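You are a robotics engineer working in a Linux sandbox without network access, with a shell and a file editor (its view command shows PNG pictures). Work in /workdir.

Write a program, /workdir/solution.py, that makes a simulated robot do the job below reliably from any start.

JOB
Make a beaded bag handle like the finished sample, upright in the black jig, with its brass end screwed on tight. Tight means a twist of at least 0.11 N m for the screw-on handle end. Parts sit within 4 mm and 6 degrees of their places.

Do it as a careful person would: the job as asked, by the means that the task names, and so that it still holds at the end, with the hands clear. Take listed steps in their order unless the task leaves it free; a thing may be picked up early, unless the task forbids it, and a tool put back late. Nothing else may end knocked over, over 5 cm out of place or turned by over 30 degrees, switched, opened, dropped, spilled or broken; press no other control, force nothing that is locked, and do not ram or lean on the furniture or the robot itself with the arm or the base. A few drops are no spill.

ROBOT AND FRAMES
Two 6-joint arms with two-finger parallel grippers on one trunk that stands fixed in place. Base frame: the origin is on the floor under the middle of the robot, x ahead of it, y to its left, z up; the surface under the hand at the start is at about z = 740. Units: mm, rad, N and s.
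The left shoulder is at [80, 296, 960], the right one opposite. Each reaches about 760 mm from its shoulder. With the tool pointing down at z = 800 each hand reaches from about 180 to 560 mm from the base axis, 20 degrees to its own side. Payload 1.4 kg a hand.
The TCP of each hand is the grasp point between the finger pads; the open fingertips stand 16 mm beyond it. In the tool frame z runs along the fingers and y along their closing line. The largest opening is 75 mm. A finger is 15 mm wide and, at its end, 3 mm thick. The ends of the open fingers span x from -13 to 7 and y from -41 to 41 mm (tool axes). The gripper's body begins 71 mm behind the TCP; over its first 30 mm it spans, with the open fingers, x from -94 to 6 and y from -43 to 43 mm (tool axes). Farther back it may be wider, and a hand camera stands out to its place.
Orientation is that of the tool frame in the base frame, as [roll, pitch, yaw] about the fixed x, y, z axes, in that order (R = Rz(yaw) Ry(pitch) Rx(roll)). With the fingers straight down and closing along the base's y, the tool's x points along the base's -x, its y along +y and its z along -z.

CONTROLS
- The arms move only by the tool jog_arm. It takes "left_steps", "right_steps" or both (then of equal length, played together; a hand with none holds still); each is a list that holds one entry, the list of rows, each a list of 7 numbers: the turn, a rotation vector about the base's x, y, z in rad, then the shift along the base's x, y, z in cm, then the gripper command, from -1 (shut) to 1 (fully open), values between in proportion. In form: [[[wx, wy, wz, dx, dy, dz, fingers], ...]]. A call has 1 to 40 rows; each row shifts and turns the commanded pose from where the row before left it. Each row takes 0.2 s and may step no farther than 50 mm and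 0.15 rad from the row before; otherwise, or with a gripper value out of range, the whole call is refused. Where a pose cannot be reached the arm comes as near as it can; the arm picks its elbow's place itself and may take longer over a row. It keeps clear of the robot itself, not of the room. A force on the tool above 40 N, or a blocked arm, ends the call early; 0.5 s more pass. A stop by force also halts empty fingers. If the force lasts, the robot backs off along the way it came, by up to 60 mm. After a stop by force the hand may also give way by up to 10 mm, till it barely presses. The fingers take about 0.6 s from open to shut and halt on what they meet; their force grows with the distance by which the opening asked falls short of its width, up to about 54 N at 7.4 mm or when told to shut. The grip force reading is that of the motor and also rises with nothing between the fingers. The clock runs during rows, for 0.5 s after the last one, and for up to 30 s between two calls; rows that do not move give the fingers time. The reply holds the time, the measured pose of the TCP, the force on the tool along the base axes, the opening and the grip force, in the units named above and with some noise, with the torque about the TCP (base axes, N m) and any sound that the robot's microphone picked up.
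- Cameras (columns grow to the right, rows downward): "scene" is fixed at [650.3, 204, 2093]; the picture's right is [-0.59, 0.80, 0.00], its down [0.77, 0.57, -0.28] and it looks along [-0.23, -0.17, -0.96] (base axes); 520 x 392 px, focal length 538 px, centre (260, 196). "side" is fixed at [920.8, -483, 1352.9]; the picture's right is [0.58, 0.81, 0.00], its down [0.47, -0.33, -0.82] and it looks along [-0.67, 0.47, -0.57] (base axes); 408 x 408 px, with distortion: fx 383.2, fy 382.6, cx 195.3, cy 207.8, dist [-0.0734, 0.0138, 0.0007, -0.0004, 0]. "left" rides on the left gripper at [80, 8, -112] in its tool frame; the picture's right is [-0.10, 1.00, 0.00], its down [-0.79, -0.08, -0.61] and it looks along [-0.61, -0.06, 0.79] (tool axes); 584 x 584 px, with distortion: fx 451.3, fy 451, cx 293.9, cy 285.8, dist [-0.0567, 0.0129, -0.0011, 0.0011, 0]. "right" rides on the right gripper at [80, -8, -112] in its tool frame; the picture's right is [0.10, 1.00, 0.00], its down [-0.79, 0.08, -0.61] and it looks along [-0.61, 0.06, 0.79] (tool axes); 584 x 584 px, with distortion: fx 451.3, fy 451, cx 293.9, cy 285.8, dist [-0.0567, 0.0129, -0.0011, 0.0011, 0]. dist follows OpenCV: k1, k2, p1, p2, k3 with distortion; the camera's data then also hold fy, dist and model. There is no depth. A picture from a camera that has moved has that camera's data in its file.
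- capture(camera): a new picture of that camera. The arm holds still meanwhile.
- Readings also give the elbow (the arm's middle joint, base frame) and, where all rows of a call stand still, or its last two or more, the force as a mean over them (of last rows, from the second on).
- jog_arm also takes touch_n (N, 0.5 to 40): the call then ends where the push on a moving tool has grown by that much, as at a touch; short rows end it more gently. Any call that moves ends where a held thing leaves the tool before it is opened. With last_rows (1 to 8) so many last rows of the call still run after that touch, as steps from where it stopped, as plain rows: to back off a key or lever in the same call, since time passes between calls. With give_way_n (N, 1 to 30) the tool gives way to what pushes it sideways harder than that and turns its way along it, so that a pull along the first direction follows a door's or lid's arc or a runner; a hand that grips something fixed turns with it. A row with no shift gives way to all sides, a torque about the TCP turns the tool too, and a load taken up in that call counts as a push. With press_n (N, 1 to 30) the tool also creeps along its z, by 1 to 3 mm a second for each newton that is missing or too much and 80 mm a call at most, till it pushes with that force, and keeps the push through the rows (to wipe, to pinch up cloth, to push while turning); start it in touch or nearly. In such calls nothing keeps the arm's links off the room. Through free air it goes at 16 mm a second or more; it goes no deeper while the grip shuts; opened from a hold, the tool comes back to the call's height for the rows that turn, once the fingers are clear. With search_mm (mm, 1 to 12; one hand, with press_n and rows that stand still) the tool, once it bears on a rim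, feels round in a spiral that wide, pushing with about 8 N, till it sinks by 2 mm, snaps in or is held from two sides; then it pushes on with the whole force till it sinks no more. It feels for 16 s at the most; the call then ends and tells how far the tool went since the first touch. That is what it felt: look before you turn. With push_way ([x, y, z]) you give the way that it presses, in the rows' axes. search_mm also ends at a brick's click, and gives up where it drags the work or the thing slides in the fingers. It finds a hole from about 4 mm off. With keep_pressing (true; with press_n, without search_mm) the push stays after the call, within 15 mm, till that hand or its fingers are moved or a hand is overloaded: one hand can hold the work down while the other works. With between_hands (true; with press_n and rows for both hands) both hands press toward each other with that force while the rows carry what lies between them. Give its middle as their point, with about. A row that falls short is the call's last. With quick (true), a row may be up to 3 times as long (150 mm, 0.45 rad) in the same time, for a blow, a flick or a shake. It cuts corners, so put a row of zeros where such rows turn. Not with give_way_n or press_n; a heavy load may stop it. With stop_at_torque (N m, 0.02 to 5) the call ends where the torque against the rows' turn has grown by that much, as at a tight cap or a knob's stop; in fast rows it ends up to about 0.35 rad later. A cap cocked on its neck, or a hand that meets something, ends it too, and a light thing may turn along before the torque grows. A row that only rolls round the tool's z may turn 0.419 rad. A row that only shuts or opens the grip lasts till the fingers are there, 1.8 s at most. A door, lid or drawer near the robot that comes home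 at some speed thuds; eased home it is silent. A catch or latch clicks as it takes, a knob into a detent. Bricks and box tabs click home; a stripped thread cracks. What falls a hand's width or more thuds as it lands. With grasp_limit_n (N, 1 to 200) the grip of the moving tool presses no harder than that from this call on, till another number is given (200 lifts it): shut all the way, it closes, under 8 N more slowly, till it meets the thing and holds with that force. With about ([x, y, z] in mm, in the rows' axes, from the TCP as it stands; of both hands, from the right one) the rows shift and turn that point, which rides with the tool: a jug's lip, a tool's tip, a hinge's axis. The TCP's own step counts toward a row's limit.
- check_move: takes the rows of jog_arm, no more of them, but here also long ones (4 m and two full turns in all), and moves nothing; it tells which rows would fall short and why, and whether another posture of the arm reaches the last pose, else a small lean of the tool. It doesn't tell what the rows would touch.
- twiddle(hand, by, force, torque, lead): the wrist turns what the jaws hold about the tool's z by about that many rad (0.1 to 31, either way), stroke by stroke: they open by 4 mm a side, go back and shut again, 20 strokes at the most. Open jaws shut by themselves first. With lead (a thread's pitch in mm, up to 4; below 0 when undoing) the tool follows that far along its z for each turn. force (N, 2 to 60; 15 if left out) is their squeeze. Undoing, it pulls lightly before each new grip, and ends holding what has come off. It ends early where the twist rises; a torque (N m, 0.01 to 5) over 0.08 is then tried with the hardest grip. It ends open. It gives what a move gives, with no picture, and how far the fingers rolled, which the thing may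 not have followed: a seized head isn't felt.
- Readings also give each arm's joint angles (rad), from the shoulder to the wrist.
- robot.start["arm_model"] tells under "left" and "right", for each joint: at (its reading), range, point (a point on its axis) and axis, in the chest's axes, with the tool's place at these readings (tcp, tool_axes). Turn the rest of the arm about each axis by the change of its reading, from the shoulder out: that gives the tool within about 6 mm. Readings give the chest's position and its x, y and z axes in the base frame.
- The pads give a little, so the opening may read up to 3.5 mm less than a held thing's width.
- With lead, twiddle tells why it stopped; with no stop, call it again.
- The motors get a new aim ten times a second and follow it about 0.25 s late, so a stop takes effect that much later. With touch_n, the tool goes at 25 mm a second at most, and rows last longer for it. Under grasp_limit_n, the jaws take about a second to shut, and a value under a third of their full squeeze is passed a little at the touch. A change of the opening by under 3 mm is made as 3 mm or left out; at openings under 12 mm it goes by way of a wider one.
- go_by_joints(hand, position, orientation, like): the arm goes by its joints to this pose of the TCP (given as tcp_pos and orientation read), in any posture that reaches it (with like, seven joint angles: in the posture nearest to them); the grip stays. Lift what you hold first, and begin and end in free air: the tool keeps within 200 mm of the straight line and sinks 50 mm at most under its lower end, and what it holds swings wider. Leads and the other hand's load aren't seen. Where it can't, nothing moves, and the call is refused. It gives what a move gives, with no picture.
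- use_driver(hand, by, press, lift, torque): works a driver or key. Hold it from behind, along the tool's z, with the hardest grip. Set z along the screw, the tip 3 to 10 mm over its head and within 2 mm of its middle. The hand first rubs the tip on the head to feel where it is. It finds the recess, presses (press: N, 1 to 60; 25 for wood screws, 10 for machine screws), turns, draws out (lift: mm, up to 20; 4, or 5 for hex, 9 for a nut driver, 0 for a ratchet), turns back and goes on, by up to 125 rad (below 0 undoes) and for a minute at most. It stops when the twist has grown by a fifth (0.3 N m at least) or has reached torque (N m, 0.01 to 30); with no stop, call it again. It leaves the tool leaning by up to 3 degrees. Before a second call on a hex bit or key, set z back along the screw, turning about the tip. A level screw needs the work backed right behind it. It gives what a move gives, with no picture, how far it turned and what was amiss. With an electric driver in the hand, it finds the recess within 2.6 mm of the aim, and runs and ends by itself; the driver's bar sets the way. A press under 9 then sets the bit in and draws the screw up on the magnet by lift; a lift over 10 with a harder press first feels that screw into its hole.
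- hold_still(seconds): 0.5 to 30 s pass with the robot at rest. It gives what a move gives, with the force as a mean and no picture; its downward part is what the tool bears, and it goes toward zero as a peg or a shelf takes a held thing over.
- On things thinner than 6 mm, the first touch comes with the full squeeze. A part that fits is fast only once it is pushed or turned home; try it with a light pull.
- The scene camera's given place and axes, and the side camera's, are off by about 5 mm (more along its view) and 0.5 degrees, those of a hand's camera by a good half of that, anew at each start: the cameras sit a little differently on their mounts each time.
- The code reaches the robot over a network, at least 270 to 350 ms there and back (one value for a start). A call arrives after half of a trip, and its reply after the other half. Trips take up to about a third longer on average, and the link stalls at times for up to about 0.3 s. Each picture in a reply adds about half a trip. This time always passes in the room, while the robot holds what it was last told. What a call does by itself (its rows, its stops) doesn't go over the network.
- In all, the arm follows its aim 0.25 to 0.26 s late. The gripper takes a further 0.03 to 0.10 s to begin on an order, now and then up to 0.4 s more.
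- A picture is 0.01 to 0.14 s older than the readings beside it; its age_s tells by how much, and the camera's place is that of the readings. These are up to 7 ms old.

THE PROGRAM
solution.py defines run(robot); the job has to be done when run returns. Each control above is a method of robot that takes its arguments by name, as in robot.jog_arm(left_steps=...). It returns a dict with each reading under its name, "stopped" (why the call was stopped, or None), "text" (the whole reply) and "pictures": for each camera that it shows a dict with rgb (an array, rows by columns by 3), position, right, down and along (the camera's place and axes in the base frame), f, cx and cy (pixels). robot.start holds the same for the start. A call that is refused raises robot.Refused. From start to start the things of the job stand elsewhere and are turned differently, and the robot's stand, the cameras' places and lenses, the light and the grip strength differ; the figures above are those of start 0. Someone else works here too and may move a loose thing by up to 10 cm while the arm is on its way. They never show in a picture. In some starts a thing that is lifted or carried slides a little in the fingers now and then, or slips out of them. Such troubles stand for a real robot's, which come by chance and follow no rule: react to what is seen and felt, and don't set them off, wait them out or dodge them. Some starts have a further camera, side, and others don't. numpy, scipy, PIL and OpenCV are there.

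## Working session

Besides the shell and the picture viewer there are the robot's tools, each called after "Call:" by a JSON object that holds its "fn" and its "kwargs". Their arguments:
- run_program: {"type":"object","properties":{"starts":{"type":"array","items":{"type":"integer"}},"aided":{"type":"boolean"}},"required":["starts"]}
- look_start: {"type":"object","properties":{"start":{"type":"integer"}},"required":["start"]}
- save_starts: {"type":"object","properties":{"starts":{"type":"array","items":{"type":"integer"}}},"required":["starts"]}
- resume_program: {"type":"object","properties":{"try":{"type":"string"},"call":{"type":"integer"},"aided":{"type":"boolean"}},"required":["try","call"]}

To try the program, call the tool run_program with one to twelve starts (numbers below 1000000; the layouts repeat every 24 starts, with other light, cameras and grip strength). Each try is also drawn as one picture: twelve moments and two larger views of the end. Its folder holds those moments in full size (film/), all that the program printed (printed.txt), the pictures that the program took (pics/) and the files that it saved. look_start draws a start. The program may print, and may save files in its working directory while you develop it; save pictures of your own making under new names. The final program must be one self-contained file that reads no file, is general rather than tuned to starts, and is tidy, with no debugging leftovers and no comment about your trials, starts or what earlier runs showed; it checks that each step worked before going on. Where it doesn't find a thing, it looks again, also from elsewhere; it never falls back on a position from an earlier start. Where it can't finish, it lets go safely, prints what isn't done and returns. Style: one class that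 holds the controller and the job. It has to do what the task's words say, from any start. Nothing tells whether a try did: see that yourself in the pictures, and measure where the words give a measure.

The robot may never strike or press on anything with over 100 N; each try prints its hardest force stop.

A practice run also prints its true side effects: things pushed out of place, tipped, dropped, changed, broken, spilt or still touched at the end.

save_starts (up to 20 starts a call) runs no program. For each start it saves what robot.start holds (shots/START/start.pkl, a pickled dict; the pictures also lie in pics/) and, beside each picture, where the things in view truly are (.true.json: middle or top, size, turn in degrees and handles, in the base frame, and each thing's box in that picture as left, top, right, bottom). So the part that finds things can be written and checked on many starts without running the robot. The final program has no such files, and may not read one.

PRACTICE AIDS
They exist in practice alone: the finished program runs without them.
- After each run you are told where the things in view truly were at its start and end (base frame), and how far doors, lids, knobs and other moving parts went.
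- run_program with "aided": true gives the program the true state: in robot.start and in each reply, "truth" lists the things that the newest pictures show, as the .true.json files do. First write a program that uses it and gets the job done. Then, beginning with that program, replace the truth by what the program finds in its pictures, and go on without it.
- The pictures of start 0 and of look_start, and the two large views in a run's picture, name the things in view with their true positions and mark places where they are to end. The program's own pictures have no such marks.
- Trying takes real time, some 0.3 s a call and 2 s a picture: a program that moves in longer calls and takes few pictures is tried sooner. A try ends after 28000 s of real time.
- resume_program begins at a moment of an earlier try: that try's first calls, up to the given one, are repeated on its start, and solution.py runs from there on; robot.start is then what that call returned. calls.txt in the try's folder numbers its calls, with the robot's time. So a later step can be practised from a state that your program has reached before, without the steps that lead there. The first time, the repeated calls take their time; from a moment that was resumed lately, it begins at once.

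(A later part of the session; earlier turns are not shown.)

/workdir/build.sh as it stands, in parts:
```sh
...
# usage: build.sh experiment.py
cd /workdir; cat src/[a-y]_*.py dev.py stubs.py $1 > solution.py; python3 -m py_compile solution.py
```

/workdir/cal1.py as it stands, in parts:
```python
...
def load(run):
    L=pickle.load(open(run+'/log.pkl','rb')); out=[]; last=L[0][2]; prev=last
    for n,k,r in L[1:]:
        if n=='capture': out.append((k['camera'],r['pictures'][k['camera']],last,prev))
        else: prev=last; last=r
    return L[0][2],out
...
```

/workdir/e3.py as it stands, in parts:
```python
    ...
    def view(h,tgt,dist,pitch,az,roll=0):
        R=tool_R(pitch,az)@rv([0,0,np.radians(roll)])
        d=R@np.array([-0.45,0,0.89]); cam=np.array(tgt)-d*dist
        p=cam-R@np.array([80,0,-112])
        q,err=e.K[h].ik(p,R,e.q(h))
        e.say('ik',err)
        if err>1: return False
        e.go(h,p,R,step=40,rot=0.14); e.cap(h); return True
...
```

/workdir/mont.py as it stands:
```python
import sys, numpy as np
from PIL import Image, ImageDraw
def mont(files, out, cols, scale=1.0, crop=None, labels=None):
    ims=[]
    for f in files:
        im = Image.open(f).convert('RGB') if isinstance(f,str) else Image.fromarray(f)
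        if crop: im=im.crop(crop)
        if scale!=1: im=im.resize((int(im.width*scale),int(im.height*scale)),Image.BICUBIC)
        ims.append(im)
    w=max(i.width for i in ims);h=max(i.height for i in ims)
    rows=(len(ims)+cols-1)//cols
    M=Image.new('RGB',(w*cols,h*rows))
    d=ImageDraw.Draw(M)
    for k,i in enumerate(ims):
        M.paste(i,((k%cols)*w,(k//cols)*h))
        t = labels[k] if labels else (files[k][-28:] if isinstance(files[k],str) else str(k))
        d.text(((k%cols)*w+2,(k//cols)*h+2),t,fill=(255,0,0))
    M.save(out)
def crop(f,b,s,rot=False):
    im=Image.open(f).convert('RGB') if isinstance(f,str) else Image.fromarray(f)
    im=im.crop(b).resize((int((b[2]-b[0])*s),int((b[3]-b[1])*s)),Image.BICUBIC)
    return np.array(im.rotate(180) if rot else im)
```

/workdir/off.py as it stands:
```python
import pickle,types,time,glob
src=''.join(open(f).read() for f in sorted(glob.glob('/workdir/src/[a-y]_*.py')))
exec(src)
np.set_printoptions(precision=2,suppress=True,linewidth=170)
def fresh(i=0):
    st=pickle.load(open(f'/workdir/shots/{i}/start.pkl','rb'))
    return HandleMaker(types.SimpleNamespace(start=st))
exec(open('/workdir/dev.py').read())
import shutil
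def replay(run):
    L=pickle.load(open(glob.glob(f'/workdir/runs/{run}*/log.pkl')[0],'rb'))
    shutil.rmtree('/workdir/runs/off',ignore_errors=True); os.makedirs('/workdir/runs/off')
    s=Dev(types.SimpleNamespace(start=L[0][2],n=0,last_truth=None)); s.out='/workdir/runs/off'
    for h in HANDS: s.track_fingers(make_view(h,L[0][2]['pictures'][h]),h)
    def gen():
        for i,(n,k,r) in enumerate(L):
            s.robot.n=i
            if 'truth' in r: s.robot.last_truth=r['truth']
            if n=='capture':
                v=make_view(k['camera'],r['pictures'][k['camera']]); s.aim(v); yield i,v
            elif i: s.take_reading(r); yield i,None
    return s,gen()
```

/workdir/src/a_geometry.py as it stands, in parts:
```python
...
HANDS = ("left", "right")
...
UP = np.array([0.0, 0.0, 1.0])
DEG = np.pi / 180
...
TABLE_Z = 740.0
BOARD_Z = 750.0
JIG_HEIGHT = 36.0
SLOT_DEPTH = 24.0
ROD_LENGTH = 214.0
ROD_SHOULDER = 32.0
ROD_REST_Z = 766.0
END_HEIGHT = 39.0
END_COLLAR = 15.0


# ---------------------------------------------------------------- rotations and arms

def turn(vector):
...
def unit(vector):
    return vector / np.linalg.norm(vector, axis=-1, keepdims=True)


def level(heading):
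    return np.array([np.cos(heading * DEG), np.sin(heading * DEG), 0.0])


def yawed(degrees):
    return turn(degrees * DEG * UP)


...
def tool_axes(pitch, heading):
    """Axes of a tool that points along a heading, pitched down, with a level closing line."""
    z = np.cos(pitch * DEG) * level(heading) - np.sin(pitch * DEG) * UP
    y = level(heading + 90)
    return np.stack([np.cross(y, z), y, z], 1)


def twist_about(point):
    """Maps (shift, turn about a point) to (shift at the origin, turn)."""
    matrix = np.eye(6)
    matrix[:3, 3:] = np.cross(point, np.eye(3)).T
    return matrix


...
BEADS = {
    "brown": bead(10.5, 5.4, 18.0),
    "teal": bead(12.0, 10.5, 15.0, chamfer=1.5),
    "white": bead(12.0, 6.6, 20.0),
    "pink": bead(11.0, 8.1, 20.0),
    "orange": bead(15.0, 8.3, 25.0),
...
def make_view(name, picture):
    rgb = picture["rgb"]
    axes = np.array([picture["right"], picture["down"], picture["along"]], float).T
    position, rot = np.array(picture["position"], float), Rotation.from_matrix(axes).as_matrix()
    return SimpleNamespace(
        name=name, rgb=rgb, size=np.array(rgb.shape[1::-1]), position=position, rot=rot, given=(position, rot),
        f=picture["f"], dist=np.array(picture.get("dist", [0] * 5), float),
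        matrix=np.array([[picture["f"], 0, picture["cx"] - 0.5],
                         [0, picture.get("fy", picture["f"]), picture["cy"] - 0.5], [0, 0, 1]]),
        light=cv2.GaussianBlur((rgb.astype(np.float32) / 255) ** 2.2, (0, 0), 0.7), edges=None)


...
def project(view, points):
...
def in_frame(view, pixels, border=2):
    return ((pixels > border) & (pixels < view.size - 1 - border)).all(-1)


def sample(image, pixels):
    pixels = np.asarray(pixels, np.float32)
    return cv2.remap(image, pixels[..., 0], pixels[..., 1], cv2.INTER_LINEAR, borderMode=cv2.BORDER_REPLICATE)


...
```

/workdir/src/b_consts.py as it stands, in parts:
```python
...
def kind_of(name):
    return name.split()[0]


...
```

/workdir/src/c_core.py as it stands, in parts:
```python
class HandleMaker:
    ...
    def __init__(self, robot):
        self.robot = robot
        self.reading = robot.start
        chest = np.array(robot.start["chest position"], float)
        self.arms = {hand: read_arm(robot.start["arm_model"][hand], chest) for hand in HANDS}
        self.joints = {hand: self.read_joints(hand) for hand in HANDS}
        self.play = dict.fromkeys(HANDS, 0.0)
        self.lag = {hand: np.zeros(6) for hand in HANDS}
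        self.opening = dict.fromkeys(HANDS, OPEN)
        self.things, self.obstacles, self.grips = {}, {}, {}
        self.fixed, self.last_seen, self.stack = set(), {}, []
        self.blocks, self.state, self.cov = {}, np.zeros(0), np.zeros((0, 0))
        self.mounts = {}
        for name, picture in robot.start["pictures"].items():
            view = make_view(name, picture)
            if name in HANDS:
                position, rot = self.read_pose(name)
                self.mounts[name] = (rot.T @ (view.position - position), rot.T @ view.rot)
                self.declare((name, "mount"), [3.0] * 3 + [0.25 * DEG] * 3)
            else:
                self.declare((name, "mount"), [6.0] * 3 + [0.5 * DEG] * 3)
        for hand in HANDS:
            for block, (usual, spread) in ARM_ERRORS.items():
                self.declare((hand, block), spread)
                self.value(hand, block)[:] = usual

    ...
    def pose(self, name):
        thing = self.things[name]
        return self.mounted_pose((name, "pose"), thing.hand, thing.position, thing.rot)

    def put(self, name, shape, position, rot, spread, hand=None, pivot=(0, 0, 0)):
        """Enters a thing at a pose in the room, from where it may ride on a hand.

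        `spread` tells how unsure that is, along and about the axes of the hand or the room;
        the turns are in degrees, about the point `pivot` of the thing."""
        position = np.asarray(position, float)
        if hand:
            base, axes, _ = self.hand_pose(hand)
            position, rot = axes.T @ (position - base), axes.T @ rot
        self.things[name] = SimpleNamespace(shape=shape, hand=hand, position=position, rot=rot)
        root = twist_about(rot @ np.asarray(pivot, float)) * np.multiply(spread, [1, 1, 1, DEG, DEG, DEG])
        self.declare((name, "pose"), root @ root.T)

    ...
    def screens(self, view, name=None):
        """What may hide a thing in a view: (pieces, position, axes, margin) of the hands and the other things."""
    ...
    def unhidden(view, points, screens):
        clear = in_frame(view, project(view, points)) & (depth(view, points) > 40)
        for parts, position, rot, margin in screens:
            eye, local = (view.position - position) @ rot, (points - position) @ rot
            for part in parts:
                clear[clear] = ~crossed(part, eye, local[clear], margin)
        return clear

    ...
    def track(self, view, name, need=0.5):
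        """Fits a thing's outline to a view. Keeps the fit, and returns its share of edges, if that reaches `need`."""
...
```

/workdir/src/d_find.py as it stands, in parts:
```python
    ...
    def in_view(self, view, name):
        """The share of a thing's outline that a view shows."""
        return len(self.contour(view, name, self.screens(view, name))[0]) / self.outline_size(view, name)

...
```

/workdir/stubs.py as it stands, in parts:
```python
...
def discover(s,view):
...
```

Call:
{"fn": "run_program", "kwargs": {"starts": [9,73,91,98,11,19,23,14,36,53], "aided": true}}

```text
start 9: the program ran to its end; ended at 207 s after 94 calls; force stops 0; side effects: none; picture: runs/029_start9/film.png
truly, at the start (base frame, mm): handle rod middle [380.0, -251.0, 766.0], turned -159.0 degrees; small round bead middle [515.0, 281.0, 759.0], turned -59.0 degrees; drum bead middle [407.0, 344.0, 757.0], turned -59.0 degrees; round bead middle [595.0, 264.0, 760.0], turned -59.0 degrees; barrel bead middle [492.0, 203.0, 760.0], turned -59.0 degrees; large round bead middle [538.0, 359.0, 763.0], turned -59.0 degrees; barrel bead middle [459.0, 375.0, 760.0], turned -59.0 degrees; round bead middle [436.0, 297.0, 760.0], turned -59.0 degrees; drum bead middle [543.0, 234.0, 757.0], turned -59.0 degrees; small round bead middle [510.0, 406.0, 759.0], turned -59.0 degrees; screw-on handle end middle [509.0, -168.0, 759.0], turned -82.0 degrees; rod rest middle [377.0, -244.0, 755.0], turned -69.0 degrees; bicone bead middle [487.0, 328.0, 760.0], turned -59.0 degrees; disc bead middle [464.0, 250.0, 755.0], turned -59.0 degrees; bead board middle [501.0, 304.0, 748.0], turned -59.0 degrees
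truly, at the end (base frame, mm): handle rod middle [380.0, -251.0, 766.0], turned -159.0 degrees; small round bead middle [515.0, 281.0, 759.0], turned -59.0 degrees; drum bead middle [407.0, 344.0, 757.0], turned -59.0 degrees; round bead middle [595.0, 264.0, 760.0], turned -59.0 degrees; barrel bead middle [492.0, 203.0, 760.0], turned -59.0 degrees; large round bead middle [538.0, 359.0, 763.0], turned -59.0 degrees; barrel bead middle [459.0, 375.0, 760.0], turned -59.0 degrees; round bead middle [436.0, 297.0, 760.0], turned -59.0 degrees; drum bead middle [543.0, 234.0, 757.0], turned -59.0 degrees; small round bead middle [510.0, 406.0, 759.0], turned -59.0 degrees; screw-on handle end middle [509.0, -168.0, 759.0], turned -82.0 degrees; rod rest middle [377.0, -244.0, 755.0], turned -69.0 degrees; disc bead middle [464.0, 250.0, 755.0], turned -59.0 degrees; bicone bead middle [487.0, 328.0, 760.0], turned -59.0 degrees; bead board middle [501.0, 304.0, 748.0], turned -59.0 degrees

start 73: the program ran to its end; ended at 217 s after 96 calls; force stops 0; side effects: none; picture: runs/029_start73/film.png
truly, at the start (base frame, mm): handle rod middle [524.0, -187.0, 766.0], turned 163.0 degrees; small round bead middle [422.0, 230.0, 759.0], turned -99.0 degrees; drum bead middle [379.0, 348.0, 757.0], turned -99.0 degrees; round bead middle [473.0, 167.0, 760.0], turned -99.0 degrees; barrel bead middle [355.0, 185.0, 760.0], turned -99.0 degrees; large round bead middle [490.0, 275.0, 763.0], turned -99.0 degrees; barrel bead middle [439.0, 339.0, 760.0], turned -99.0 degrees; round bead middle [371.0, 293.0, 760.0], turned -99.0 degrees; drum bead middle [414.0, 176.0, 757.0], turned -99.0 degrees; small round bead middle [498.0, 330.0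, 759.0], turned -99.0 degrees; screw-on handle end middle [623.0, -90.0, 759.0], turned -123.0 degrees; disc bead middle [363.0, 239.0, 755.0], turned -99.0 degrees; bicone bead middle [430.0, 284.0, 760.0], turned -99.0 degrees; bead board middle [426.0, 257.0, 748.0], turned -99.0 degrees; rod rest middle [525.0, -180.0, 755.0], turned -107.0 degrees
truly, at the end (base frame, mm): handle rod middle [524.0, -187.0, 766.0], turned 163.0 degrees; small round bead middle [422.0, 230.0, 759.0], turned -99.0 degrees; drum bead middle [379.0, 348.0, 757.0], turned -99.0 degrees; round bead middle [473.0, 167.0, 760.0], turned -99.0 degrees; barrel bead middle [355.0, 185.0, 760.0], turned -99.0 degrees; large round bead middle [490.0, 275.0, 763.0], turned -99.0 degrees; barrel bead middle [439.0, 339.0, 760.0], turned -99.0 degrees; round bead middle [371.0, 293.0, 760.0], turned -99.0 degrees; drum bead middle [414.0, 176.0, 757.0], turned -99.0 degrees; small round bead middle [498.0, 330.0, 759.0], turned -99.0 degrees; screw-on handle end middle [623.0, -90.0, 759.0], turned -123.0 degrees; disc bead middle [363.0, 239.0, 755.0], turned -99.0 degrees; bicone bead middle [430.0, 284.0, 760.0], turned -99.0 degrees; bead board middle [426.0, 257.0, 748.0], turned -99.0 degrees; rod rest middle [525.0, -180.0, 755.0], turned -107.0 degrees

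start 91: the program ran to its end; ended at 201 s after 94 calls; force stops 0; side effects: none; picture: runs/029_start91/film.png
truly, at the start (base frame, mm): handle rod middle [412.0, -289.0, 766.0], turned -140.0 degrees; small round bead middle [422.0, 213.0, 759.0], turned -115.0 degrees; drum bead middle [415.0, 338.0, 757.0], turned -115.0 degrees; round bead middle [452.0, 137.0, 760.0], turned -115.0 degrees; barrel bead middle [344.0, 189.0, 760.0], turned -115.0 degrees; large round bead middle [499.0, 237.0, 763.0], turned -115.0 degrees; barrel bead middle [469.0, 312.0, 760.0], turned -115.0 degrees; round bead middle [391.0, 288.0, 760.0], turned -115.0 degrees; drum bead middle [398.0, 163.0, 757.0], turned -115.0 degrees; small round bead middle [523.0, 286.0, 759.0], turned -115.0 degrees; screw-on handle end middle [662.0, -126.0, 759.0], turned -122.0 degrees; disc bead middle [367.0, 239.0, 755.0], turned -115.0 degrees; bicone bead middle [445.0, 262.0, 760.0], turned -115.0 degrees; bead board middle [433.0, 238.0, 748.0], turned -115.0 degrees; rod rest middle [407.0, -284.0, 755.0], turned -50.0 degrees
truly, at the end (base frame, mm): handle rod middle [412.0, -289.0, 766.0], turned -140.0 degrees; small round bead middle [422.0, 213.0, 759.0], turned -115.0 degrees; drum bead middle [415.0, 338.0, 757.0], turned -115.0 degrees; round bead middle [452.0, 137.0, 760.0], turned -115.0 degrees; barrel bead middle [344.0, 189.0, 760.0], turned -115.0 degrees; large round bead middle [499.0, 237.0, 763.0], turned -115.0 degrees; barrel bead middle [469.0, 312.0, 760.0], turned -115.0 degrees; round bead middle [391.0, 288.0, 760.0], turned -115.0 degrees; drum bead middle [398.0, 163.0, 757.0], turned -115.0 degrees; small round bead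 middle [523.0, 286.0, 759.0], turned -115.0 degrees; screw-on handle end middle [662.0, -126.0, 759.0], turned -122.0 degrees; disc bead middle [367.0, 239.0, 755.0], turned -115.0 degrees; rod rest middle [407.0, -284.0, 755.0], turned -50.0 degrees; bicone bead middle [445.0, 262.0, 760.0], turned -115.0 degrees; bead board middle [433.0, 238.0, 748.0], turned -115.0 degrees

start 98: the program ran to its end; ended at 202 s after 94 calls; force stops 0; side effects: none; picture: runs/029_start98/film.png
truly, at the start (base frame, mm): handle rod middle [504.0, -323.0, 766.0], turned 172.0 degrees; small round bead middle [539.0, 170.0, 759.0], turned -82.0 degrees; drum bead middle [464.0, 270.0, 757.0], turned -82.0 degrees; round bead middle [606.0, 124.0, 760.0], turned -82.0 degrees; barrel bead middle [487.0, 107.0, 760.0], turned -82.0 degrees; large round bead middle [590.0, 233.0, 763.0], turned -82.0 degrees; barrel bead middle [523.0, 279.0, 760.0], turned -82.0 degrees; round bead middle [472.0, 216.0, 760.0], turned -82.0 degrees; drum bead middle [547.0, 115.0, 757.0], turned -82.0 degrees; small round bead middle [583.0, 287.0, 759.0], turned -82.0 degrees; screw-on handle end middle [534.0, -148.0, 759.0], turned -90.0 degrees; disc bead middle [479.0, 161.0, 755.0], turned -82.0 degrees; rod rest middle [504.0, -316.0, 755.0], turned -98.0 degrees; bicone bead middle [531.0, 224.0, 760.0], turned -82.0 degrees; bead board middle [535.0, 197.0, 748.0], turned -82.0 degrees
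truly, at the end (base frame, mm): handle rod middle [504.0, -323.0, 766.0], turned 172.0 degrees; small round bead middle [539.0, 170.0, 759.0], turned -82.0 degrees; drum bead middle [464.0, 270.0, 757.0], turned -82.0 degrees; round bead middle [606.0, 124.0, 760.0], turned -82.0 degrees; barrel bead middle [487.0, 107.0, 760.0], turned -82.0 degrees; large round bead middle [590.0, 233.0, 763.0], turned -82.0 degrees; barrel bead middle [523.0, 279.0, 760.0], turned -82.0 degrees; round bead middle [472.0, 216.0, 760.0], turned -82.0 degrees; drum bead middle [547.0, 115.0, 757.0], turned -82.0 degrees; small round bead middle [583.0, 287.0, 759.0], turned -82.0 degrees; screw-on handle end middle [534.0, -148.0, 759.0], turned -90.0 degrees; rod rest middle [504.0, -316.0, 755.0], turned -98.0 degrees; disc bead middle [479.0, 161.0, 755.0], turned -82.0 degrees; bicone bead middle [531.0, 224.0, 760.0], turned -82.0 degrees; bead board middle [535.0, 197.0, 748.0], turned -82.0 degrees

start 11: the program ran to its end; ended at 206 s after 94 calls; force stops 0; side effects: none; picture: runs/029_start11/film.png
truly, at the start (base frame, mm): handle rod middle [427.0, -277.0, 766.0], turned 149.0 degrees; small round bead middle [517.0, 256.0, 759.0], turned -112.0 degrees; drum bead middle [503.0, 380.0, 757.0], turned -112.0 degrees; round bead middle [553.0, 182.0, 760.0], turned -112.0 degrees; barrel bead middle [441.0, 227.0, 760.0], turned -112.0 degrees; large round bead middle [594.0, 284.0, 763.0], turned -112.0 degrees; barrel bead middle [558.0, 358.0, 760.0], turned -112.0 degrees; round bead middle [482.0, 329.0, 760.0], turned -112.0 degrees; drum bead middle [497.0, 204.0, 757.0], turned -112.0 degrees; small round bead middle [614.0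, 335.0, 759.0], turned -112.0 degrees; screw-on handle end middle [654.0, -227.0, 759.0], turned -125.0 degrees; rod rest middle [430.0, -271.0, 755.0], turned -121.0 degrees; disc bead middle [462.0, 278.0, 755.0], turned -112.0 degrees; bicone bead middle [538.0, 307.0, 760.0], turned -112.0 degrees; bead board middle [528.0, 281.0, 748.0], turned -112.0 degrees
truly, at the end (base frame, mm): handle rod middle [427.0, -277.0, 766.0], turned 149.0 degrees; small round bead middle [517.0, 256.0, 759.0], turned -112.0 degrees; drum bead middle [503.0, 380.0, 757.0], turned -112.0 degrees; round bead middle [553.0, 182.0, 760.0], turned -112.0 degrees; barrel bead middle [441.0, 227.0, 760.0], turned -112.0 degrees; large round bead middle [594.0, 284.0, 763.0], turned -112.0 degrees; barrel bead middle [558.0, 358.0, 760.0], turned -112.0 degrees; round bead middle [482.0, 329.0, 760.0], turned -112.0 degrees; drum bead middle [497.0, 204.0, 757.0], turned -112.0 degrees; small round bead middle [614.0, 335.0, 759.0], turned -112.0 degrees; screw-on handle end middle [654.0, -227.0, 759.0], turned -125.0 degrees; rod rest middle [430.0, -271.0, 755.0], turned -121.0 degrees; disc bead middle [462.0, 278.0, 755.0], turned -112.0 degrees; bicone bead middle [538.0, 307.0, 760.0], turned -112.0 degrees; bead board middle [528.0, 281.0, 748.0], turned -112.0 degrees

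start 19: the program ran to its end; ended at 202 s after 94 calls; force stops 0; side effects: none; picture: runs/029_start19/film.png
truly, at the start (base frame, mm): handle rod middle [413.0, -289.0, 766.0], turned -140.0 degrees; small round bead middle [421.0, 213.0, 759.0], turned -115.0 degrees; drum bead middle [415.0, 338.0, 757.0], turned -115.0 degrees; round bead middle [452.0, 137.0, 760.0], turned -115.0 degrees; barrel bead middle [344.0, 189.0, 760.0], turned -115.0 degrees; large round bead middle [499.0, 237.0, 763.0], turned -115.0 degrees; barrel bead middle [469.0, 312.0, 760.0], turned -115.0 degrees; round bead middle [391.0, 288.0, 760.0], turned -115.0 degrees; drum bead middle [398.0, 163.0, 757.0], turned -115.0 degrees; small round bead middle [523.0, 286.0, 759.0], turned -115.0 degrees; screw-on handle end middle [662.0, -126.0, 759.0], turned -122.0 degrees; rod rest middle [408.0, -284.0, 755.0], turned -50.0 degrees; disc bead middle [367.0, 239.0, 755.0], turned -115.0 degrees; bicone bead middle [445.0, 263.0, 760.0], turned -115.0 degrees; bead board middle [433.0, 238.0, 748.0], turned -115.0 degrees
truly, at the end (base frame, mm): handle rod middle [413.0, -289.0, 766.0], turned -140.0 degrees; small round bead middle [421.0, 213.0, 759.0], turned -115.0 degrees; drum bead middle [415.0, 338.0, 757.0], turned -115.0 degrees; round bead middle [452.0, 137.0, 760.0], turned -115.0 degrees; barrel bead middle [344.0, 189.0, 760.0], turned -115.0 degrees; large round bead middle [499.0, 237.0, 763.0], turned -115.0 degrees; barrel bead middle [469.0, 312.0, 760.0], turned -115.0 degrees; round bead middle [391.0, 288.0, 760.0], turned -115.0 degrees; drum bead middle [398.0, 163.0, 757.0], turned -115.0 degrees; small round bead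 middle [523.0, 286.0, 759.0], turned -115.0 degrees; screw-on handle end middle [662.0, -126.0, 759.0], turned -122.0 degrees; disc bead middle [367.0, 239.0, 755.0], turned -115.0 degrees; bicone bead middle [445.0, 263.0, 760.0], turned -115.0 degrees; rod rest middle [408.0, -284.0, 755.0], turned -50.0 degrees; bead board middle [433.0, 238.0, 748.0], turned -115.0 degrees

start 23: the program ran to its end; ended at 203 s after 94 calls; force stops 0; side effects: none; picture: runs/029_start23/film.png
truly, at the start (base frame, mm): handle rod middle [597.0, -324.0, 766.0], turned 144.0 degrees; small round bead middle [484.0, 246.0, 759.0], turned -124.0 degrees; drum bead middle [495.0, 371.0, 757.0], turned -124.0 degrees; round bead middle [503.0, 167.0, 760.0], turned -124.0 degrees; barrel bead middle [403.0, 234.0, 760.0], turned -124.0 degrees; large round bead middle [564.0, 259.0, 763.0], turned -124.0 degrees; barrel bead middle [545.0, 338.0, 760.0], turned -124.0 degrees; round bead middle [464.0, 325.0, 760.0], turned -124.0 degrees; drum bead middle [453.0, 200.0, 757.0], turned -124.0 degrees; small round bead middle [595.0, 305.0, 759.0], turned -124.0 degrees; screw-on handle end middle [733.0, -99.0, 759.0], turned -70.0 degrees; disc bead middle [434.0, 279.0, 755.0], turned -124.0 degrees; rod rest middle [600.0, -318.0, 755.0], turned -126.0 degrees; bicone bead middle [514.0, 292.0, 760.0], turned -124.0 degrees
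truly, at the end (base frame, mm): handle rod middle [597.0, -324.0, 766.0], turned 144.0 degrees; small round bead middle [484.0, 246.0, 759.0], turned -124.0 degrees; drum bead middle [495.0, 371.0, 757.0], turned -124.0 degrees; round bead middle [503.0, 167.0, 760.0], turned -124.0 degrees; barrel bead middle [403.0, 234.0, 760.0], turned -124.0 degrees; large round bead middle [564.0, 259.0, 763.0], turned -124.0 degrees; barrel bead middle [545.0, 338.0, 760.0], turned -124.0 degrees; round bead middle [464.0, 325.0, 760.0], turned -124.0 degrees; drum bead middle [453.0, 200.0, 757.0], turned -124.0 degrees; small round bead middle [595.0, 305.0, 759.0], turned -124.0 degrees; screw-on handle end middle [733.0, -99.0, 759.0], turned -70.0 degrees; disc bead middle [434.0, 279.0, 755.0], turned -124.0 degrees; bicone bead middle [514.0, 292.0, 760.0], turned -124.0 degrees; bead board middle [499.0, 269.0, 748.0], turned -124.0 degrees; rod rest middle [600.0, -318.0, 755.0], turned -126.0 degrees

start 14: the program ran to its end; ended at 218 s after 94 calls; force stops 0; side effects: none; picture: runs/029_start14/film.png
truly, at the start (base frame, mm): handle rod middle [369.0, -194.0, 766.0], turned -153.0 degrees; small round bead middle [541.0, 210.0, 759.0], turned -81.0 degrees; drum bead middle [464.0, 309.0, 757.0], turned -81.0 degrees; round bead middle [609.0, 165.0, 760.0], turned -81.0 degrees; barrel bead middle [490.0, 146.0, 760.0], turned -81.0 degrees; large round bead middle [591.0, 274.0, 763.0], turned -81.0 degrees; barrel bead middle [523.0, 319.0, 760.0], turned -81.0 degrees; round bead middle [473.0, 255.0, 760.0], turned -81.0 degrees; drum bead middle [549.0, 156.0, 757.0], turned -81.0 degrees; small round bead middle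 [582.0, 328.0, 759.0], turned -81.0 degrees; screw-on handle end middle [553.0, -167.0, 759.0], turned -75.0 degrees; rod rest middle [365.0, -188.0, 755.0], turned -63.0 degrees; disc bead middle [481.0, 200.0, 755.0], turned -81.0 degrees; bicone bead middle [532.0, 264.0, 760.0], turned -81.0 degrees
truly, at the end (base frame, mm): handle rod middle [369.0, -194.0, 766.0], turned -153.0 degrees; small round bead middle [541.0, 210.0, 759.0], turned -81.0 degrees; drum bead middle [464.0, 309.0, 757.0], turned -81.0 degrees; round bead middle [609.0, 165.0, 760.0], turned -81.0 degrees; barrel bead middle [490.0, 146.0, 760.0], turned -81.0 degrees; large round bead middle [591.0, 274.0, 763.0], turned -81.0 degrees; barrel bead middle [523.0, 319.0, 760.0], turned -81.0 degrees; round bead middle [473.0, 255.0, 760.0], turned -81.0 degrees; drum bead middle [549.0, 156.0, 757.0], turned -81.0 degrees; small round bead middle [582.0, 328.0, 759.0], turned -81.0 degrees; screw-on handle end middle [553.0, -167.0, 759.0], turned -75.0 degrees; rod rest middle [365.0, -188.0, 755.0], turned -63.0 degrees; disc bead middle [481.0, 200.0, 755.0], turned -81.0 degrees; bicone bead middle [532.0, 264.0, 760.0], turned -81.0 degrees; bead board middle [536.0, 237.0, 748.0], turned -81.0 degrees

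start 36: the program ran to its end; ended at 208 s after 94 calls; force stops 0; side effects: none; picture: runs/029_start36/film.png
truly, at the start (base frame, mm): handle rod middle [407.0, -266.0, 766.0], turned 167.0 degrees; small round bead middle [558.0, 281.0, 759.0], turned -91.0 degrees; drum bead middle [501.0, 392.0, 757.0], turned -91.0 degrees; round bead middle [617.0, 224.0, 760.0], turned -91.0 degrees; barrel bead middle [497.0, 227.0, 760.0], turned -91.0 degrees; large round bead middle [619.0, 334.0, 763.0], turned -91.0 degrees; barrel bead middle [561.0, 391.0, 760.0], turned -91.0 degrees; round bead middle [499.0, 337.0, 760.0], turned -91.0 degrees; drum bead middle [557.0, 226.0, 757.0], turned -91.0 degrees; small round bead middle [621.0, 389.0, 759.0], turned -91.0 degrees; screw-on handle end middle [513.0, -121.0, 759.0], turned -65.0 degrees; rod rest middle [409.0, -259.0, 755.0], turned -103.0 degrees; disc bead middle [498.0, 282.0, 755.0], turned -91.0 degrees; bicone bead middle [559.0, 336.0, 760.0], turned -91.0 degrees; bead board middle [559.0, 308.0, 748.0], turned -91.0 degrees
truly, at the end (base frame, mm): handle rod middle [407.0, -266.0, 766.0], turned 167.0 degrees; small round bead middle [558.0, 281.0, 759.0], turned -91.0 degrees; drum bead middle [501.0, 392.0, 757.0], turned -91.0 degrees; round bead middle [617.0, 224.0, 760.0], turned -91.0 degrees; barrel bead middle [497.0, 227.0, 760.0], turned -91.0 degrees; large round bead middle [619.0, 334.0, 763.0], turned -91.0 degrees; barrel bead middle [561.0, 391.0, 760.0], turned -91.0 degrees; round bead middle [499.0, 337.0, 760.0], turned -91.0 degrees; drum bead middle [557.0, 226.0, 757.0], turned -91.0 degrees; small round bead middle [621.0, 389.0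, 759.0], turned -91.0 degrees; screw-on handle end middle [513.0, -121.0, 759.0], turned -65.0 degrees; rod rest middle [409.0, -259.0, 755.0], turned -103.0 degrees; disc bead middle [498.0, 282.0, 755.0], turned -91.0 degrees; bicone bead middle [559.0, 336.0, 760.0], turned -91.0 degrees; bead board middle [559.0, 308.0, 748.0], turned -91.0 degrees

start 53: the program ran to its end; ended at 212 s after 94 calls; force stops 0; side effects: none; picture: runs/029_start53/film.png
truly, at the start (base frame, mm): handle rod middle [472.0, -183.0, 766.0], turned -165.0 degrees; small round bead middle [470.0, 173.0, 759.0], turned -73.0 degrees; drum bead middle [381.0, 261.0, 757.0], turned -73.0 degrees; round bead middle [543.0, 137.0, 760.0], turned -73.0 degrees; barrel bead middle [428.0, 103.0, 760.0], turned -73.0 degrees; large round bead middle [512.0, 243.0, 763.0], turned -73.0 degrees; barrel bead middle [439.0, 278.0, 760.0], turned -73.0 degrees; round bead middle [397.0, 208.0, 760.0], turned -73.0 degrees; drum bead middle [486.0, 120.0, 757.0], turned -73.0 degrees; small round bead middle [496.0, 295.0, 759.0], turned -73.0 degrees; screw-on handle end middle [692.0, -172.0, 759.0], turned -85.0 degrees; disc bead middle [413.0, 156.0, 755.0], turned -73.0 degrees; bicone bead middle [454.0, 226.0, 760.0], turned -73.0 degrees; bead board middle [462.0, 199.0, 748.0], turned -73.0 degrees; rod rest middle [470.0, -176.0, 755.0], turned -75.0 degrees
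truly, at the end (base frame, mm): handle rod middle [472.0, -183.0, 766.0], turned -165.0 degrees; small round bead middle [470.0, 173.0, 759.0], turned -73.0 degrees; drum bead middle [381.0, 261.0, 757.0], turned -73.0 degrees; round bead middle [543.0, 137.0, 760.0], turned -73.0 degrees; barrel bead middle [428.0, 103.0, 760.0], turned -73.0 degrees; large round bead middle [512.0, 243.0, 763.0], turned -73.0 degrees; barrel bead middle [439.0, 278.0, 760.0], turned -73.0 degrees; round bead middle [397.0, 208.0, 760.0], turned -73.0 degrees; drum bead middle [486.0, 120.0, 757.0], turned -73.0 degrees; small round bead middle [496.0, 295.0, 759.0], turned -73.0 degrees; screw-on handle end middle [692.0, -172.0, 759.0], turned -85.0 degrees; bicone bead middle [454.0, 226.0, 760.0], turned -73.0 degrees; disc bead middle [413.0, 156.0, 755.0], turned -73.0 degrees; bead board middle [462.0, 199.0, 748.0], turned -73.0 degrees; rod rest middle [470.0, -176.0, 755.0], turned -75.0 degrees
```

```bash
cd /workdir
python3 - <<'E'
import pickle,numpy as np,glob,re
from mont import *
ims=[];lab=[]
for d in sorted(glob.glob('runs/029_*')):
    L=pickle.load(open(d+'/log.pkl','rb'))
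    idx=[(int(re.match(r'\[(\d+)\]',l)[1]),l.strip()) for l in open(d+'/dbg.txt') if 'SAMPLE' in l]
    i=idx[2][0]
    ims.append(list(L[i][2]['pictures'].values())[0]['rgb'][::-1,::-1][130:584,150:450].copy()); lab.append(d[9:]+' '+idx[2][1]+' n%d'%len(idx))
mont(ims,'v/a.png',5,0.9,labels=lab)
E
```

```text
(no output)
```

View /workdir/v/a.png

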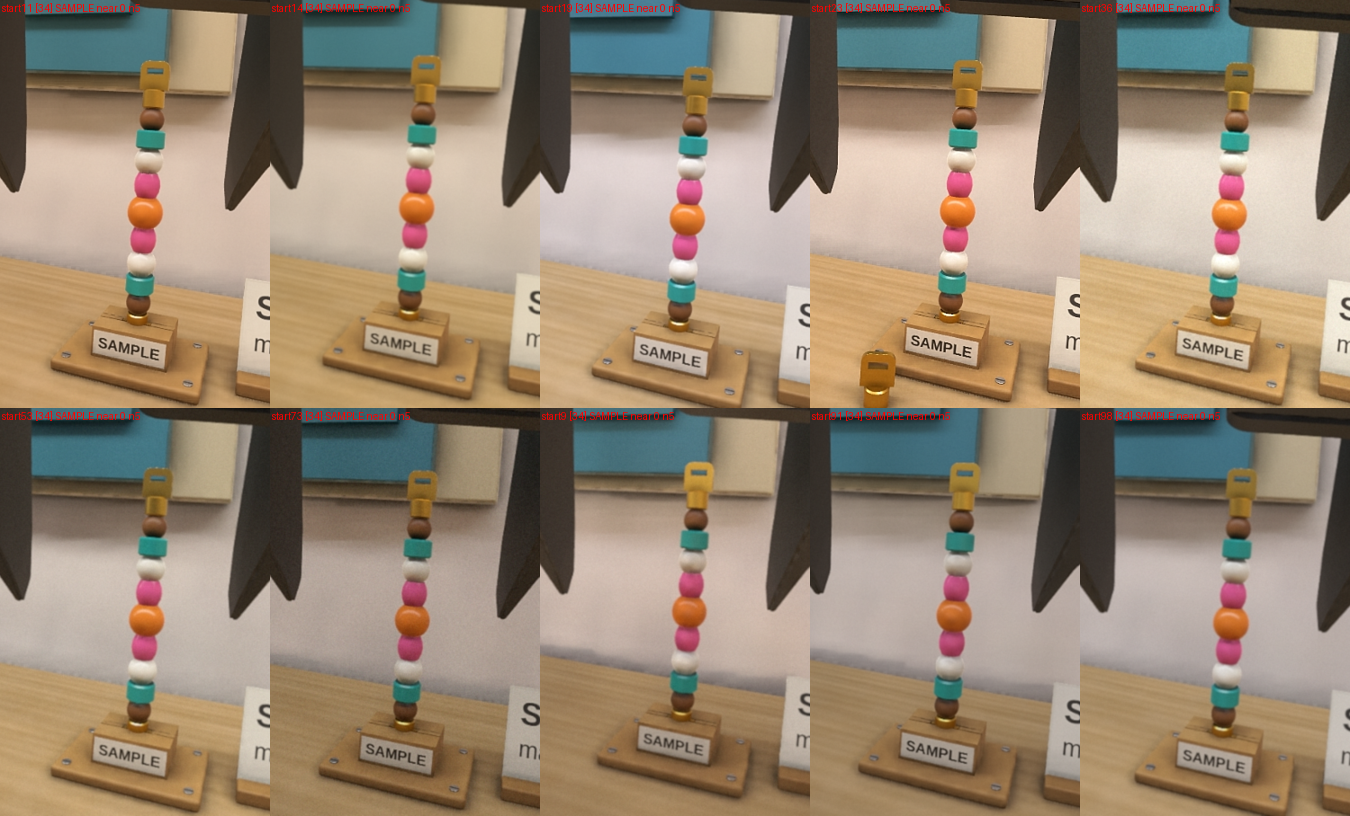

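```bash
cd /workdir && cat > p1.py <<'E'
exec(open('off.py').read()); exec(open('stubs.py').read())
import sys
from multiprocessing import Pool
grid=np.array([[x,y,TABLE_Z] for x in np.arange(300,850,12.) for y in np.arange(-500,500,12.)])
def wood(s,v):
    ok=s.unhidden(v,grid,s.screens(v))
    if ok.sum()<40: return None
    c=sample(v.light,project(v,grid[ok])[None])[0]; warm=c[:,0]/(c[:,2]+1e-3)
    return np.median(c[warm>=np.median(warm)],0)
def tint(l):
    r=(l+1e-3)**(1/2.2); t=r.sum(-1,keepdims=True); return np.concatenate([r/t,np.log(t/3)],-1)
def one(run):
    s,gen=replay(run); s.draw=False; out=[]; rnd=np.random.default_rng(0)
    for i,v in gen:
        if v is None or v.name not in HANDS: continue
        if 'jig' in s.things and i<30: s.track(v,'jig')
        if i<30 and i>5: continue
        if i>112: break
        seen=[n for n in s.things if s.in_view(v,n)>0.55 and s.track(v,n)]
        old=set(s.things); s.discover(v); seen+=list(set(s.things)-old)
        w=wood(s,v)
        if w is None: continue
        for n in seen:
            p,R,_=s.pose(n); sh=s.things[n].shape; sh=sh[:2] if n in('rod','jig') else sh
            P=np.concatenate([(q.centre+(q.points[rnd.integers(len(q.points),size=60)]-q.centre)*rnd.uniform(0.3,0.8,(60,1))) for q in sh])@R.T+p
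            P=P[s.unhidden(v,P,s.screens(v,n))]
            if len(P)>10: out.append((run,i,kind_of(n),np.linalg.norm(p-v.position),*np.median(tint(sample(v.light,project(v,P)[None])[0]/w),0)))
    return out
import glob
runs=[r[5:] for r in sorted(glob.glob('runs/029_*'))]
res=[]
for r in runs: res+=one(r)
pickle.dump(res,open('p1.pkl','wb'))
for k in ['jig','rod','end',*BEADS]:
    A=np.array([r[4:] for r in res if r[2]==k and r[3]<550])
    print(k,len(A),'r',np.percentile(A[:,0],[0,5,50,95,100]).round(3)*100,'g',np.percentile(A[:,1],[0,5,50,95,100])*100,'lum',np.exp(np.percentile(A[:,3],[0,5,50,95,100])))
E
time python3 p1.py
```

```text
jig 35 r [23.1 23.6 24.  24.2 24.5] g [30.73 30.75 30.9  31.15 31.18] lum [0.44 0.46 0.51 0.58 0.63]
rod 56 r [37.7 39.3 41.6 42.4 43.7] g [36.   36.4  37.07 37.56 37.69] lum [0.5  0.55 0.7  0.81 0.98]
end 84 r [41.5 43.  46.7 49.6 50.1] g [36.14 36.81 37.55 38.29 38.68] lum [0.48 0.51 0.57 0.67 0.74]
brown 194 r [36.6 37.4 38.4 39.  39.4] g [31.1  31.2  31.63 31.98 32.32] lum [0.43 0.47 0.55 0.65 0.74]
teal 231 r [ 7.3  7.6  9.2 11.4 16.2] g [35.59 37.31 38.24 38.99 39.24] lum [0.75 0.82 0.92 1.07 1.29]
white 246 r [25.1 25.8 26.5 27.1 27.5] g [30.97 31.08 31.33 31.59 31.73] lum [1.05 1.28 1.44 1.64 1.74]
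pink 217 r [32.8 35.1 37.7 38.8 39.5] g [18.7  18.84 19.36 21.49 24.1 ] lum [0.66 0.77 0.93 1.26 1.7 ]
orange 98 r [45.6 46.8 48.6 49.4 49.7] g [32.13 32.22 32.71 33.46 33.63] lum [0.62 0.71 0.78 0.86 0.91]
yellow 126 r [31.4 34.8 40.1 41.8 42. ] g [35.95 39.46 42.92 43.85 44.31] lum [0.78 0.93 1.06 1.51 1.62]
blue 118 r [10.9 11.1 11.7 12.3 13.4] g [25.77 25.98 26.49 26.85 27.11] lum [0.68 0.72 0.83 0.93 1.06]
real	5m15.877s
user	9m54.683s
sys	0m3.245s
```

```bash
cd /workdir && cat > src/a_geometry_colours.py <<'E'


# ---------------------------------------------------------------- colours

# Red, green and blue as the cameras show them, relative to the table top.
COLOURS = {
    "brown": (0.63, 0.52, 0.50), "teal": (0.26, 1.05, 1.45), "white": (1.14, 1.35, 1.82), "pink": (1.05, 0.56, 1.20),
    "orange": (1.14, 0.77, 0.44), "yellow": (1.28, 1.37, 0.56), "blue": (0.29, 0.66, 1.54), "brass": (0.84, 0.70, 0.34),
    "black": (0.30, 0.38, 0.53), "wood": (1.0, 1.0, 1.0), "shadow": (0.68, 0.65, 0.62), "board": (0.62, 0.81, 1.10),
}


def tint(colour):
    """The shares of red, green and blue, and a trace of the brightness."""
    total = np.sum(colour, -1, keepdims=True)
    return np.concatenate([colour / total, 0.1 * np.log(total / 3)], -1).astype("f")


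def misfits(tints):
    """How far tints are from each of the known colours."""
    return {name: np.linalg.norm(tints - tint(np.array(colour)), axis=-1) for name, colour in COLOURS.items()}


def colour_of(kind):
    return {"jig": "black", "rod": "brass", "end": "brass"}.get(kind, kind)


def plane(cell, z):
    """A grid of places over the table."""
    return np.stack(np.meshgrid(np.arange(220, 900, cell), np.arange(-560, 560, cell), z), -1)[:, :, 0]


def within_sight(view, points, sight=SIGHT):
    return in_frame(view, project(view, points)) & (np.linalg.norm(points - view.position, axis=-1) < sight)


def blobs(view, mask, radius, z):
    """The places at a height where a mask has a patch of about this radius, the clearest first."""
    places = plane(radius / 5, z)
    flat = sample(mask.astype("f"), project(view, places))
    score = (cv2.GaussianBlur(flat, (0, 0), 3) - 1.5 * cv2.GaussianBlur(flat, (0, 0), 10))
    peaks = (score == cv2.dilate(score, np.ones((15, 15)))) & (score > 0.2) & within_sight(view, places)
    return places[peaks][np.argsort(-score[peaks])[:6]]


def steel_heading(view, root):
    """The heading along which a thin grey stripe leads away from a place, or None."""
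    headings = np.arange(0, 360, 1.0)
    along, across = (np.array([level(heading + angle) for heading in headings])[:, None] for angle in (0, 90))
    line = root + along * np.arange(30, 190, 4.0)[:, None]
    blue = [sample(view.tints[..., 2], project(view, line + offset * across)) for offset in (-8, 8, -2, 0, 2)]
    stripe = np.max(blue[2:], 0) - np.max(blue[:2], 0) > 0.025
    share = (stripe & in_frame(view, project(view, line))).mean(1)
    return headings[share.argmax()] if share.max() > 0.35 else None


def guesses(view, kind, mask):
    """For each patch of its colour, the ways in which a thing may lie there: (position, axes, spread, pivot)."""
    if kind == "jig":
        return [[(seed - 18 * UP, yawed(angle), [12, 12, 0.1, 0.05, 0.05, 18], 18 * UP) for angle in (0, 45, -45, 90)]
                for seed in blobs(view, mask, 55, TABLE_Z + 18)]
    if kind == "end":
        return [[(seed - 20 * UP, yawed(angle), [4, 4, 0.3, 0.3, 0.3, 15], 20 * UP) for angle in (0, 45, -45, 90)]
                for seed in blobs(view, mask, 12, TABLE_Z + 20)]
    if kind == "rod":
        stripes = [(seed, steel_heading(view, seed)) for seed in blobs(view, mask, 12, ROD_REST_Z)]
        return [[(seed - 15 * level(heading), tool_axes(0, heading) @ yawed(ROD_ROLL), [0.7, 3, 4, 2, 0.7, 4], 15 * UP)]
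                for seed, heading in stripes if heading is not None]
    return [[(seed, np.eye(3), [3, 3, 2, 0.5, 0.5, 1], 0 * UP)]
            for seed in blobs(view, mask, BEADS[kind].radius, BOARD_Z + BEADS[kind].height / 2)]


def read_column(view):
    """Finds a finished handle that stands in a view: the foot of its beads, and their kinds from the bottom up."""
    feet = plane(3.0, TABLE_Z + JIG_HEIGHT - SLOT_DEPTH + ROD_SHOULDER).reshape(-1, 3)
    feet = feet[within_sight(view, feet, 700) & within_sight(view, feet + ROD_LENGTH * UP, 700)][:30000]
    if not len(feet):
        return None, None
    toward = unit((view.position - feet) * [1, 1, 0])[:, None]
    front = feet[:, None] + 9 * toward + np.arange(0.5, STACK[-1] + END_COLLAR)[:, None] * UP
    middle, *sides = (project(view, front + offset * np.cross(toward, UP)) for offset in (0, 22, -22))
    sums = {}
    for colour in [*BEADS, "brass"]:
        like = 1 / (1 + (view.misfits[colour] / 0.06) ** 2)
        stands_out = sample(like, middle) - 0.4 * sum(sample(like, side) for side in sides)
        sums[colour] = np.pad(stands_out.cumsum(1), ((0, 0), (1, 0))).T
    kinds, heights = list(BEADS), [int(BEADS[kind].height) for kind in BEADS]
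    best = np.full((STACK[-1] + 1, len(feet)), -np.inf)
    best[0], last = 0, np.zeros(best.shape, int)
    for top in range(1, len(best)):
        scores = np.array([best[top - height] + sums[kind][top] - sums[kind][top - height] if top >= height else best[top]
                           for kind, height in zip(kinds, heights)])
        best[top], last[top] = scores.max(0), scores.argmax(0)
    totals = [best[top] + sums["brass"][top + int(END_COLLAR)] - sums["brass"][top] for top in STACK]
    top, foot = np.unravel_index(np.argmax(totals), np.shape(totals))
    view.column_score = totals[top][foot] / STACK[top]
    if totals[top][foot] < 0.3 * STACK[top]:
        return None, None
    top, order = STACK[top], []
    while top:
        order.insert(0, kinds[last[top, foot]])
        top -= heights[last[top, foot]]
    return feet[foot], order
E
python3 - <<'E'
def sub(f,a,b,n=1):
    s=open(f).read(); assert s.count(a)>=1,(f,a); s=s.replace(a,b) if n==0 else s.replace(a,b,n); open(f,'w').write(s)
g,c,k,d,e=['/workdir/src/'+x for x in ('a_geometry.py','b_consts.py','c_core.py','d_find.py','e_job.py')]
sub(g,"END_COLLAR = 15.0\n","END_COLLAR = 15.0\nROD_ROLL = 10.0\nSTACK = range(168, 175)\nSIGHT = 520.0\n")
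sub(g,"0.7), edges=None)","0.7), edges=None, tints=None)")
sub(k,'''        `spread` tells how unsure that is, along and about the axes of the hand or the room;
''','''        `spread` tells how unsure that is, along and about the axes of that hand, or else its own;
''')
sub(k,'''        root = twist_about(rot @ np.asarray(pivot, float)) * np.multiply(spread, [1, 1, 1, DEG, DEG, DEG])
''','''        root = twist_about(rot @ np.asarray(pivot, float)) @ np.kron(np.diag([1, DEG]), np.eye(3) if hand else rot) * spread
''')
sub(k,"        self.mounts = {}\n","        self.mounts, self.table_light = {}, dict.fromkeys(HANDS, np.array([0.5, 0.35, 0.17]))\n")
E
ls src; python3 -c "import glob;print(sorted(glob.glob('src/[a-y]_*.py')))"; echo src/[a-y]_*.py
```

```text
a_geometry.py
a_geometry_colours.py
b_consts.py
c_core.py
d_find.py
e_job.py
['src/a_geometry.py', 'src/a_geometry_colours.py', 'src/b_consts.py', 'src/c_core.py', 'src/d_find.py', 'src/e_job.py']
src/a_geometry.py src/a_geometry_colours.py src/b_consts.py src/c_core.py src/d_find.py src/e_job.py
```

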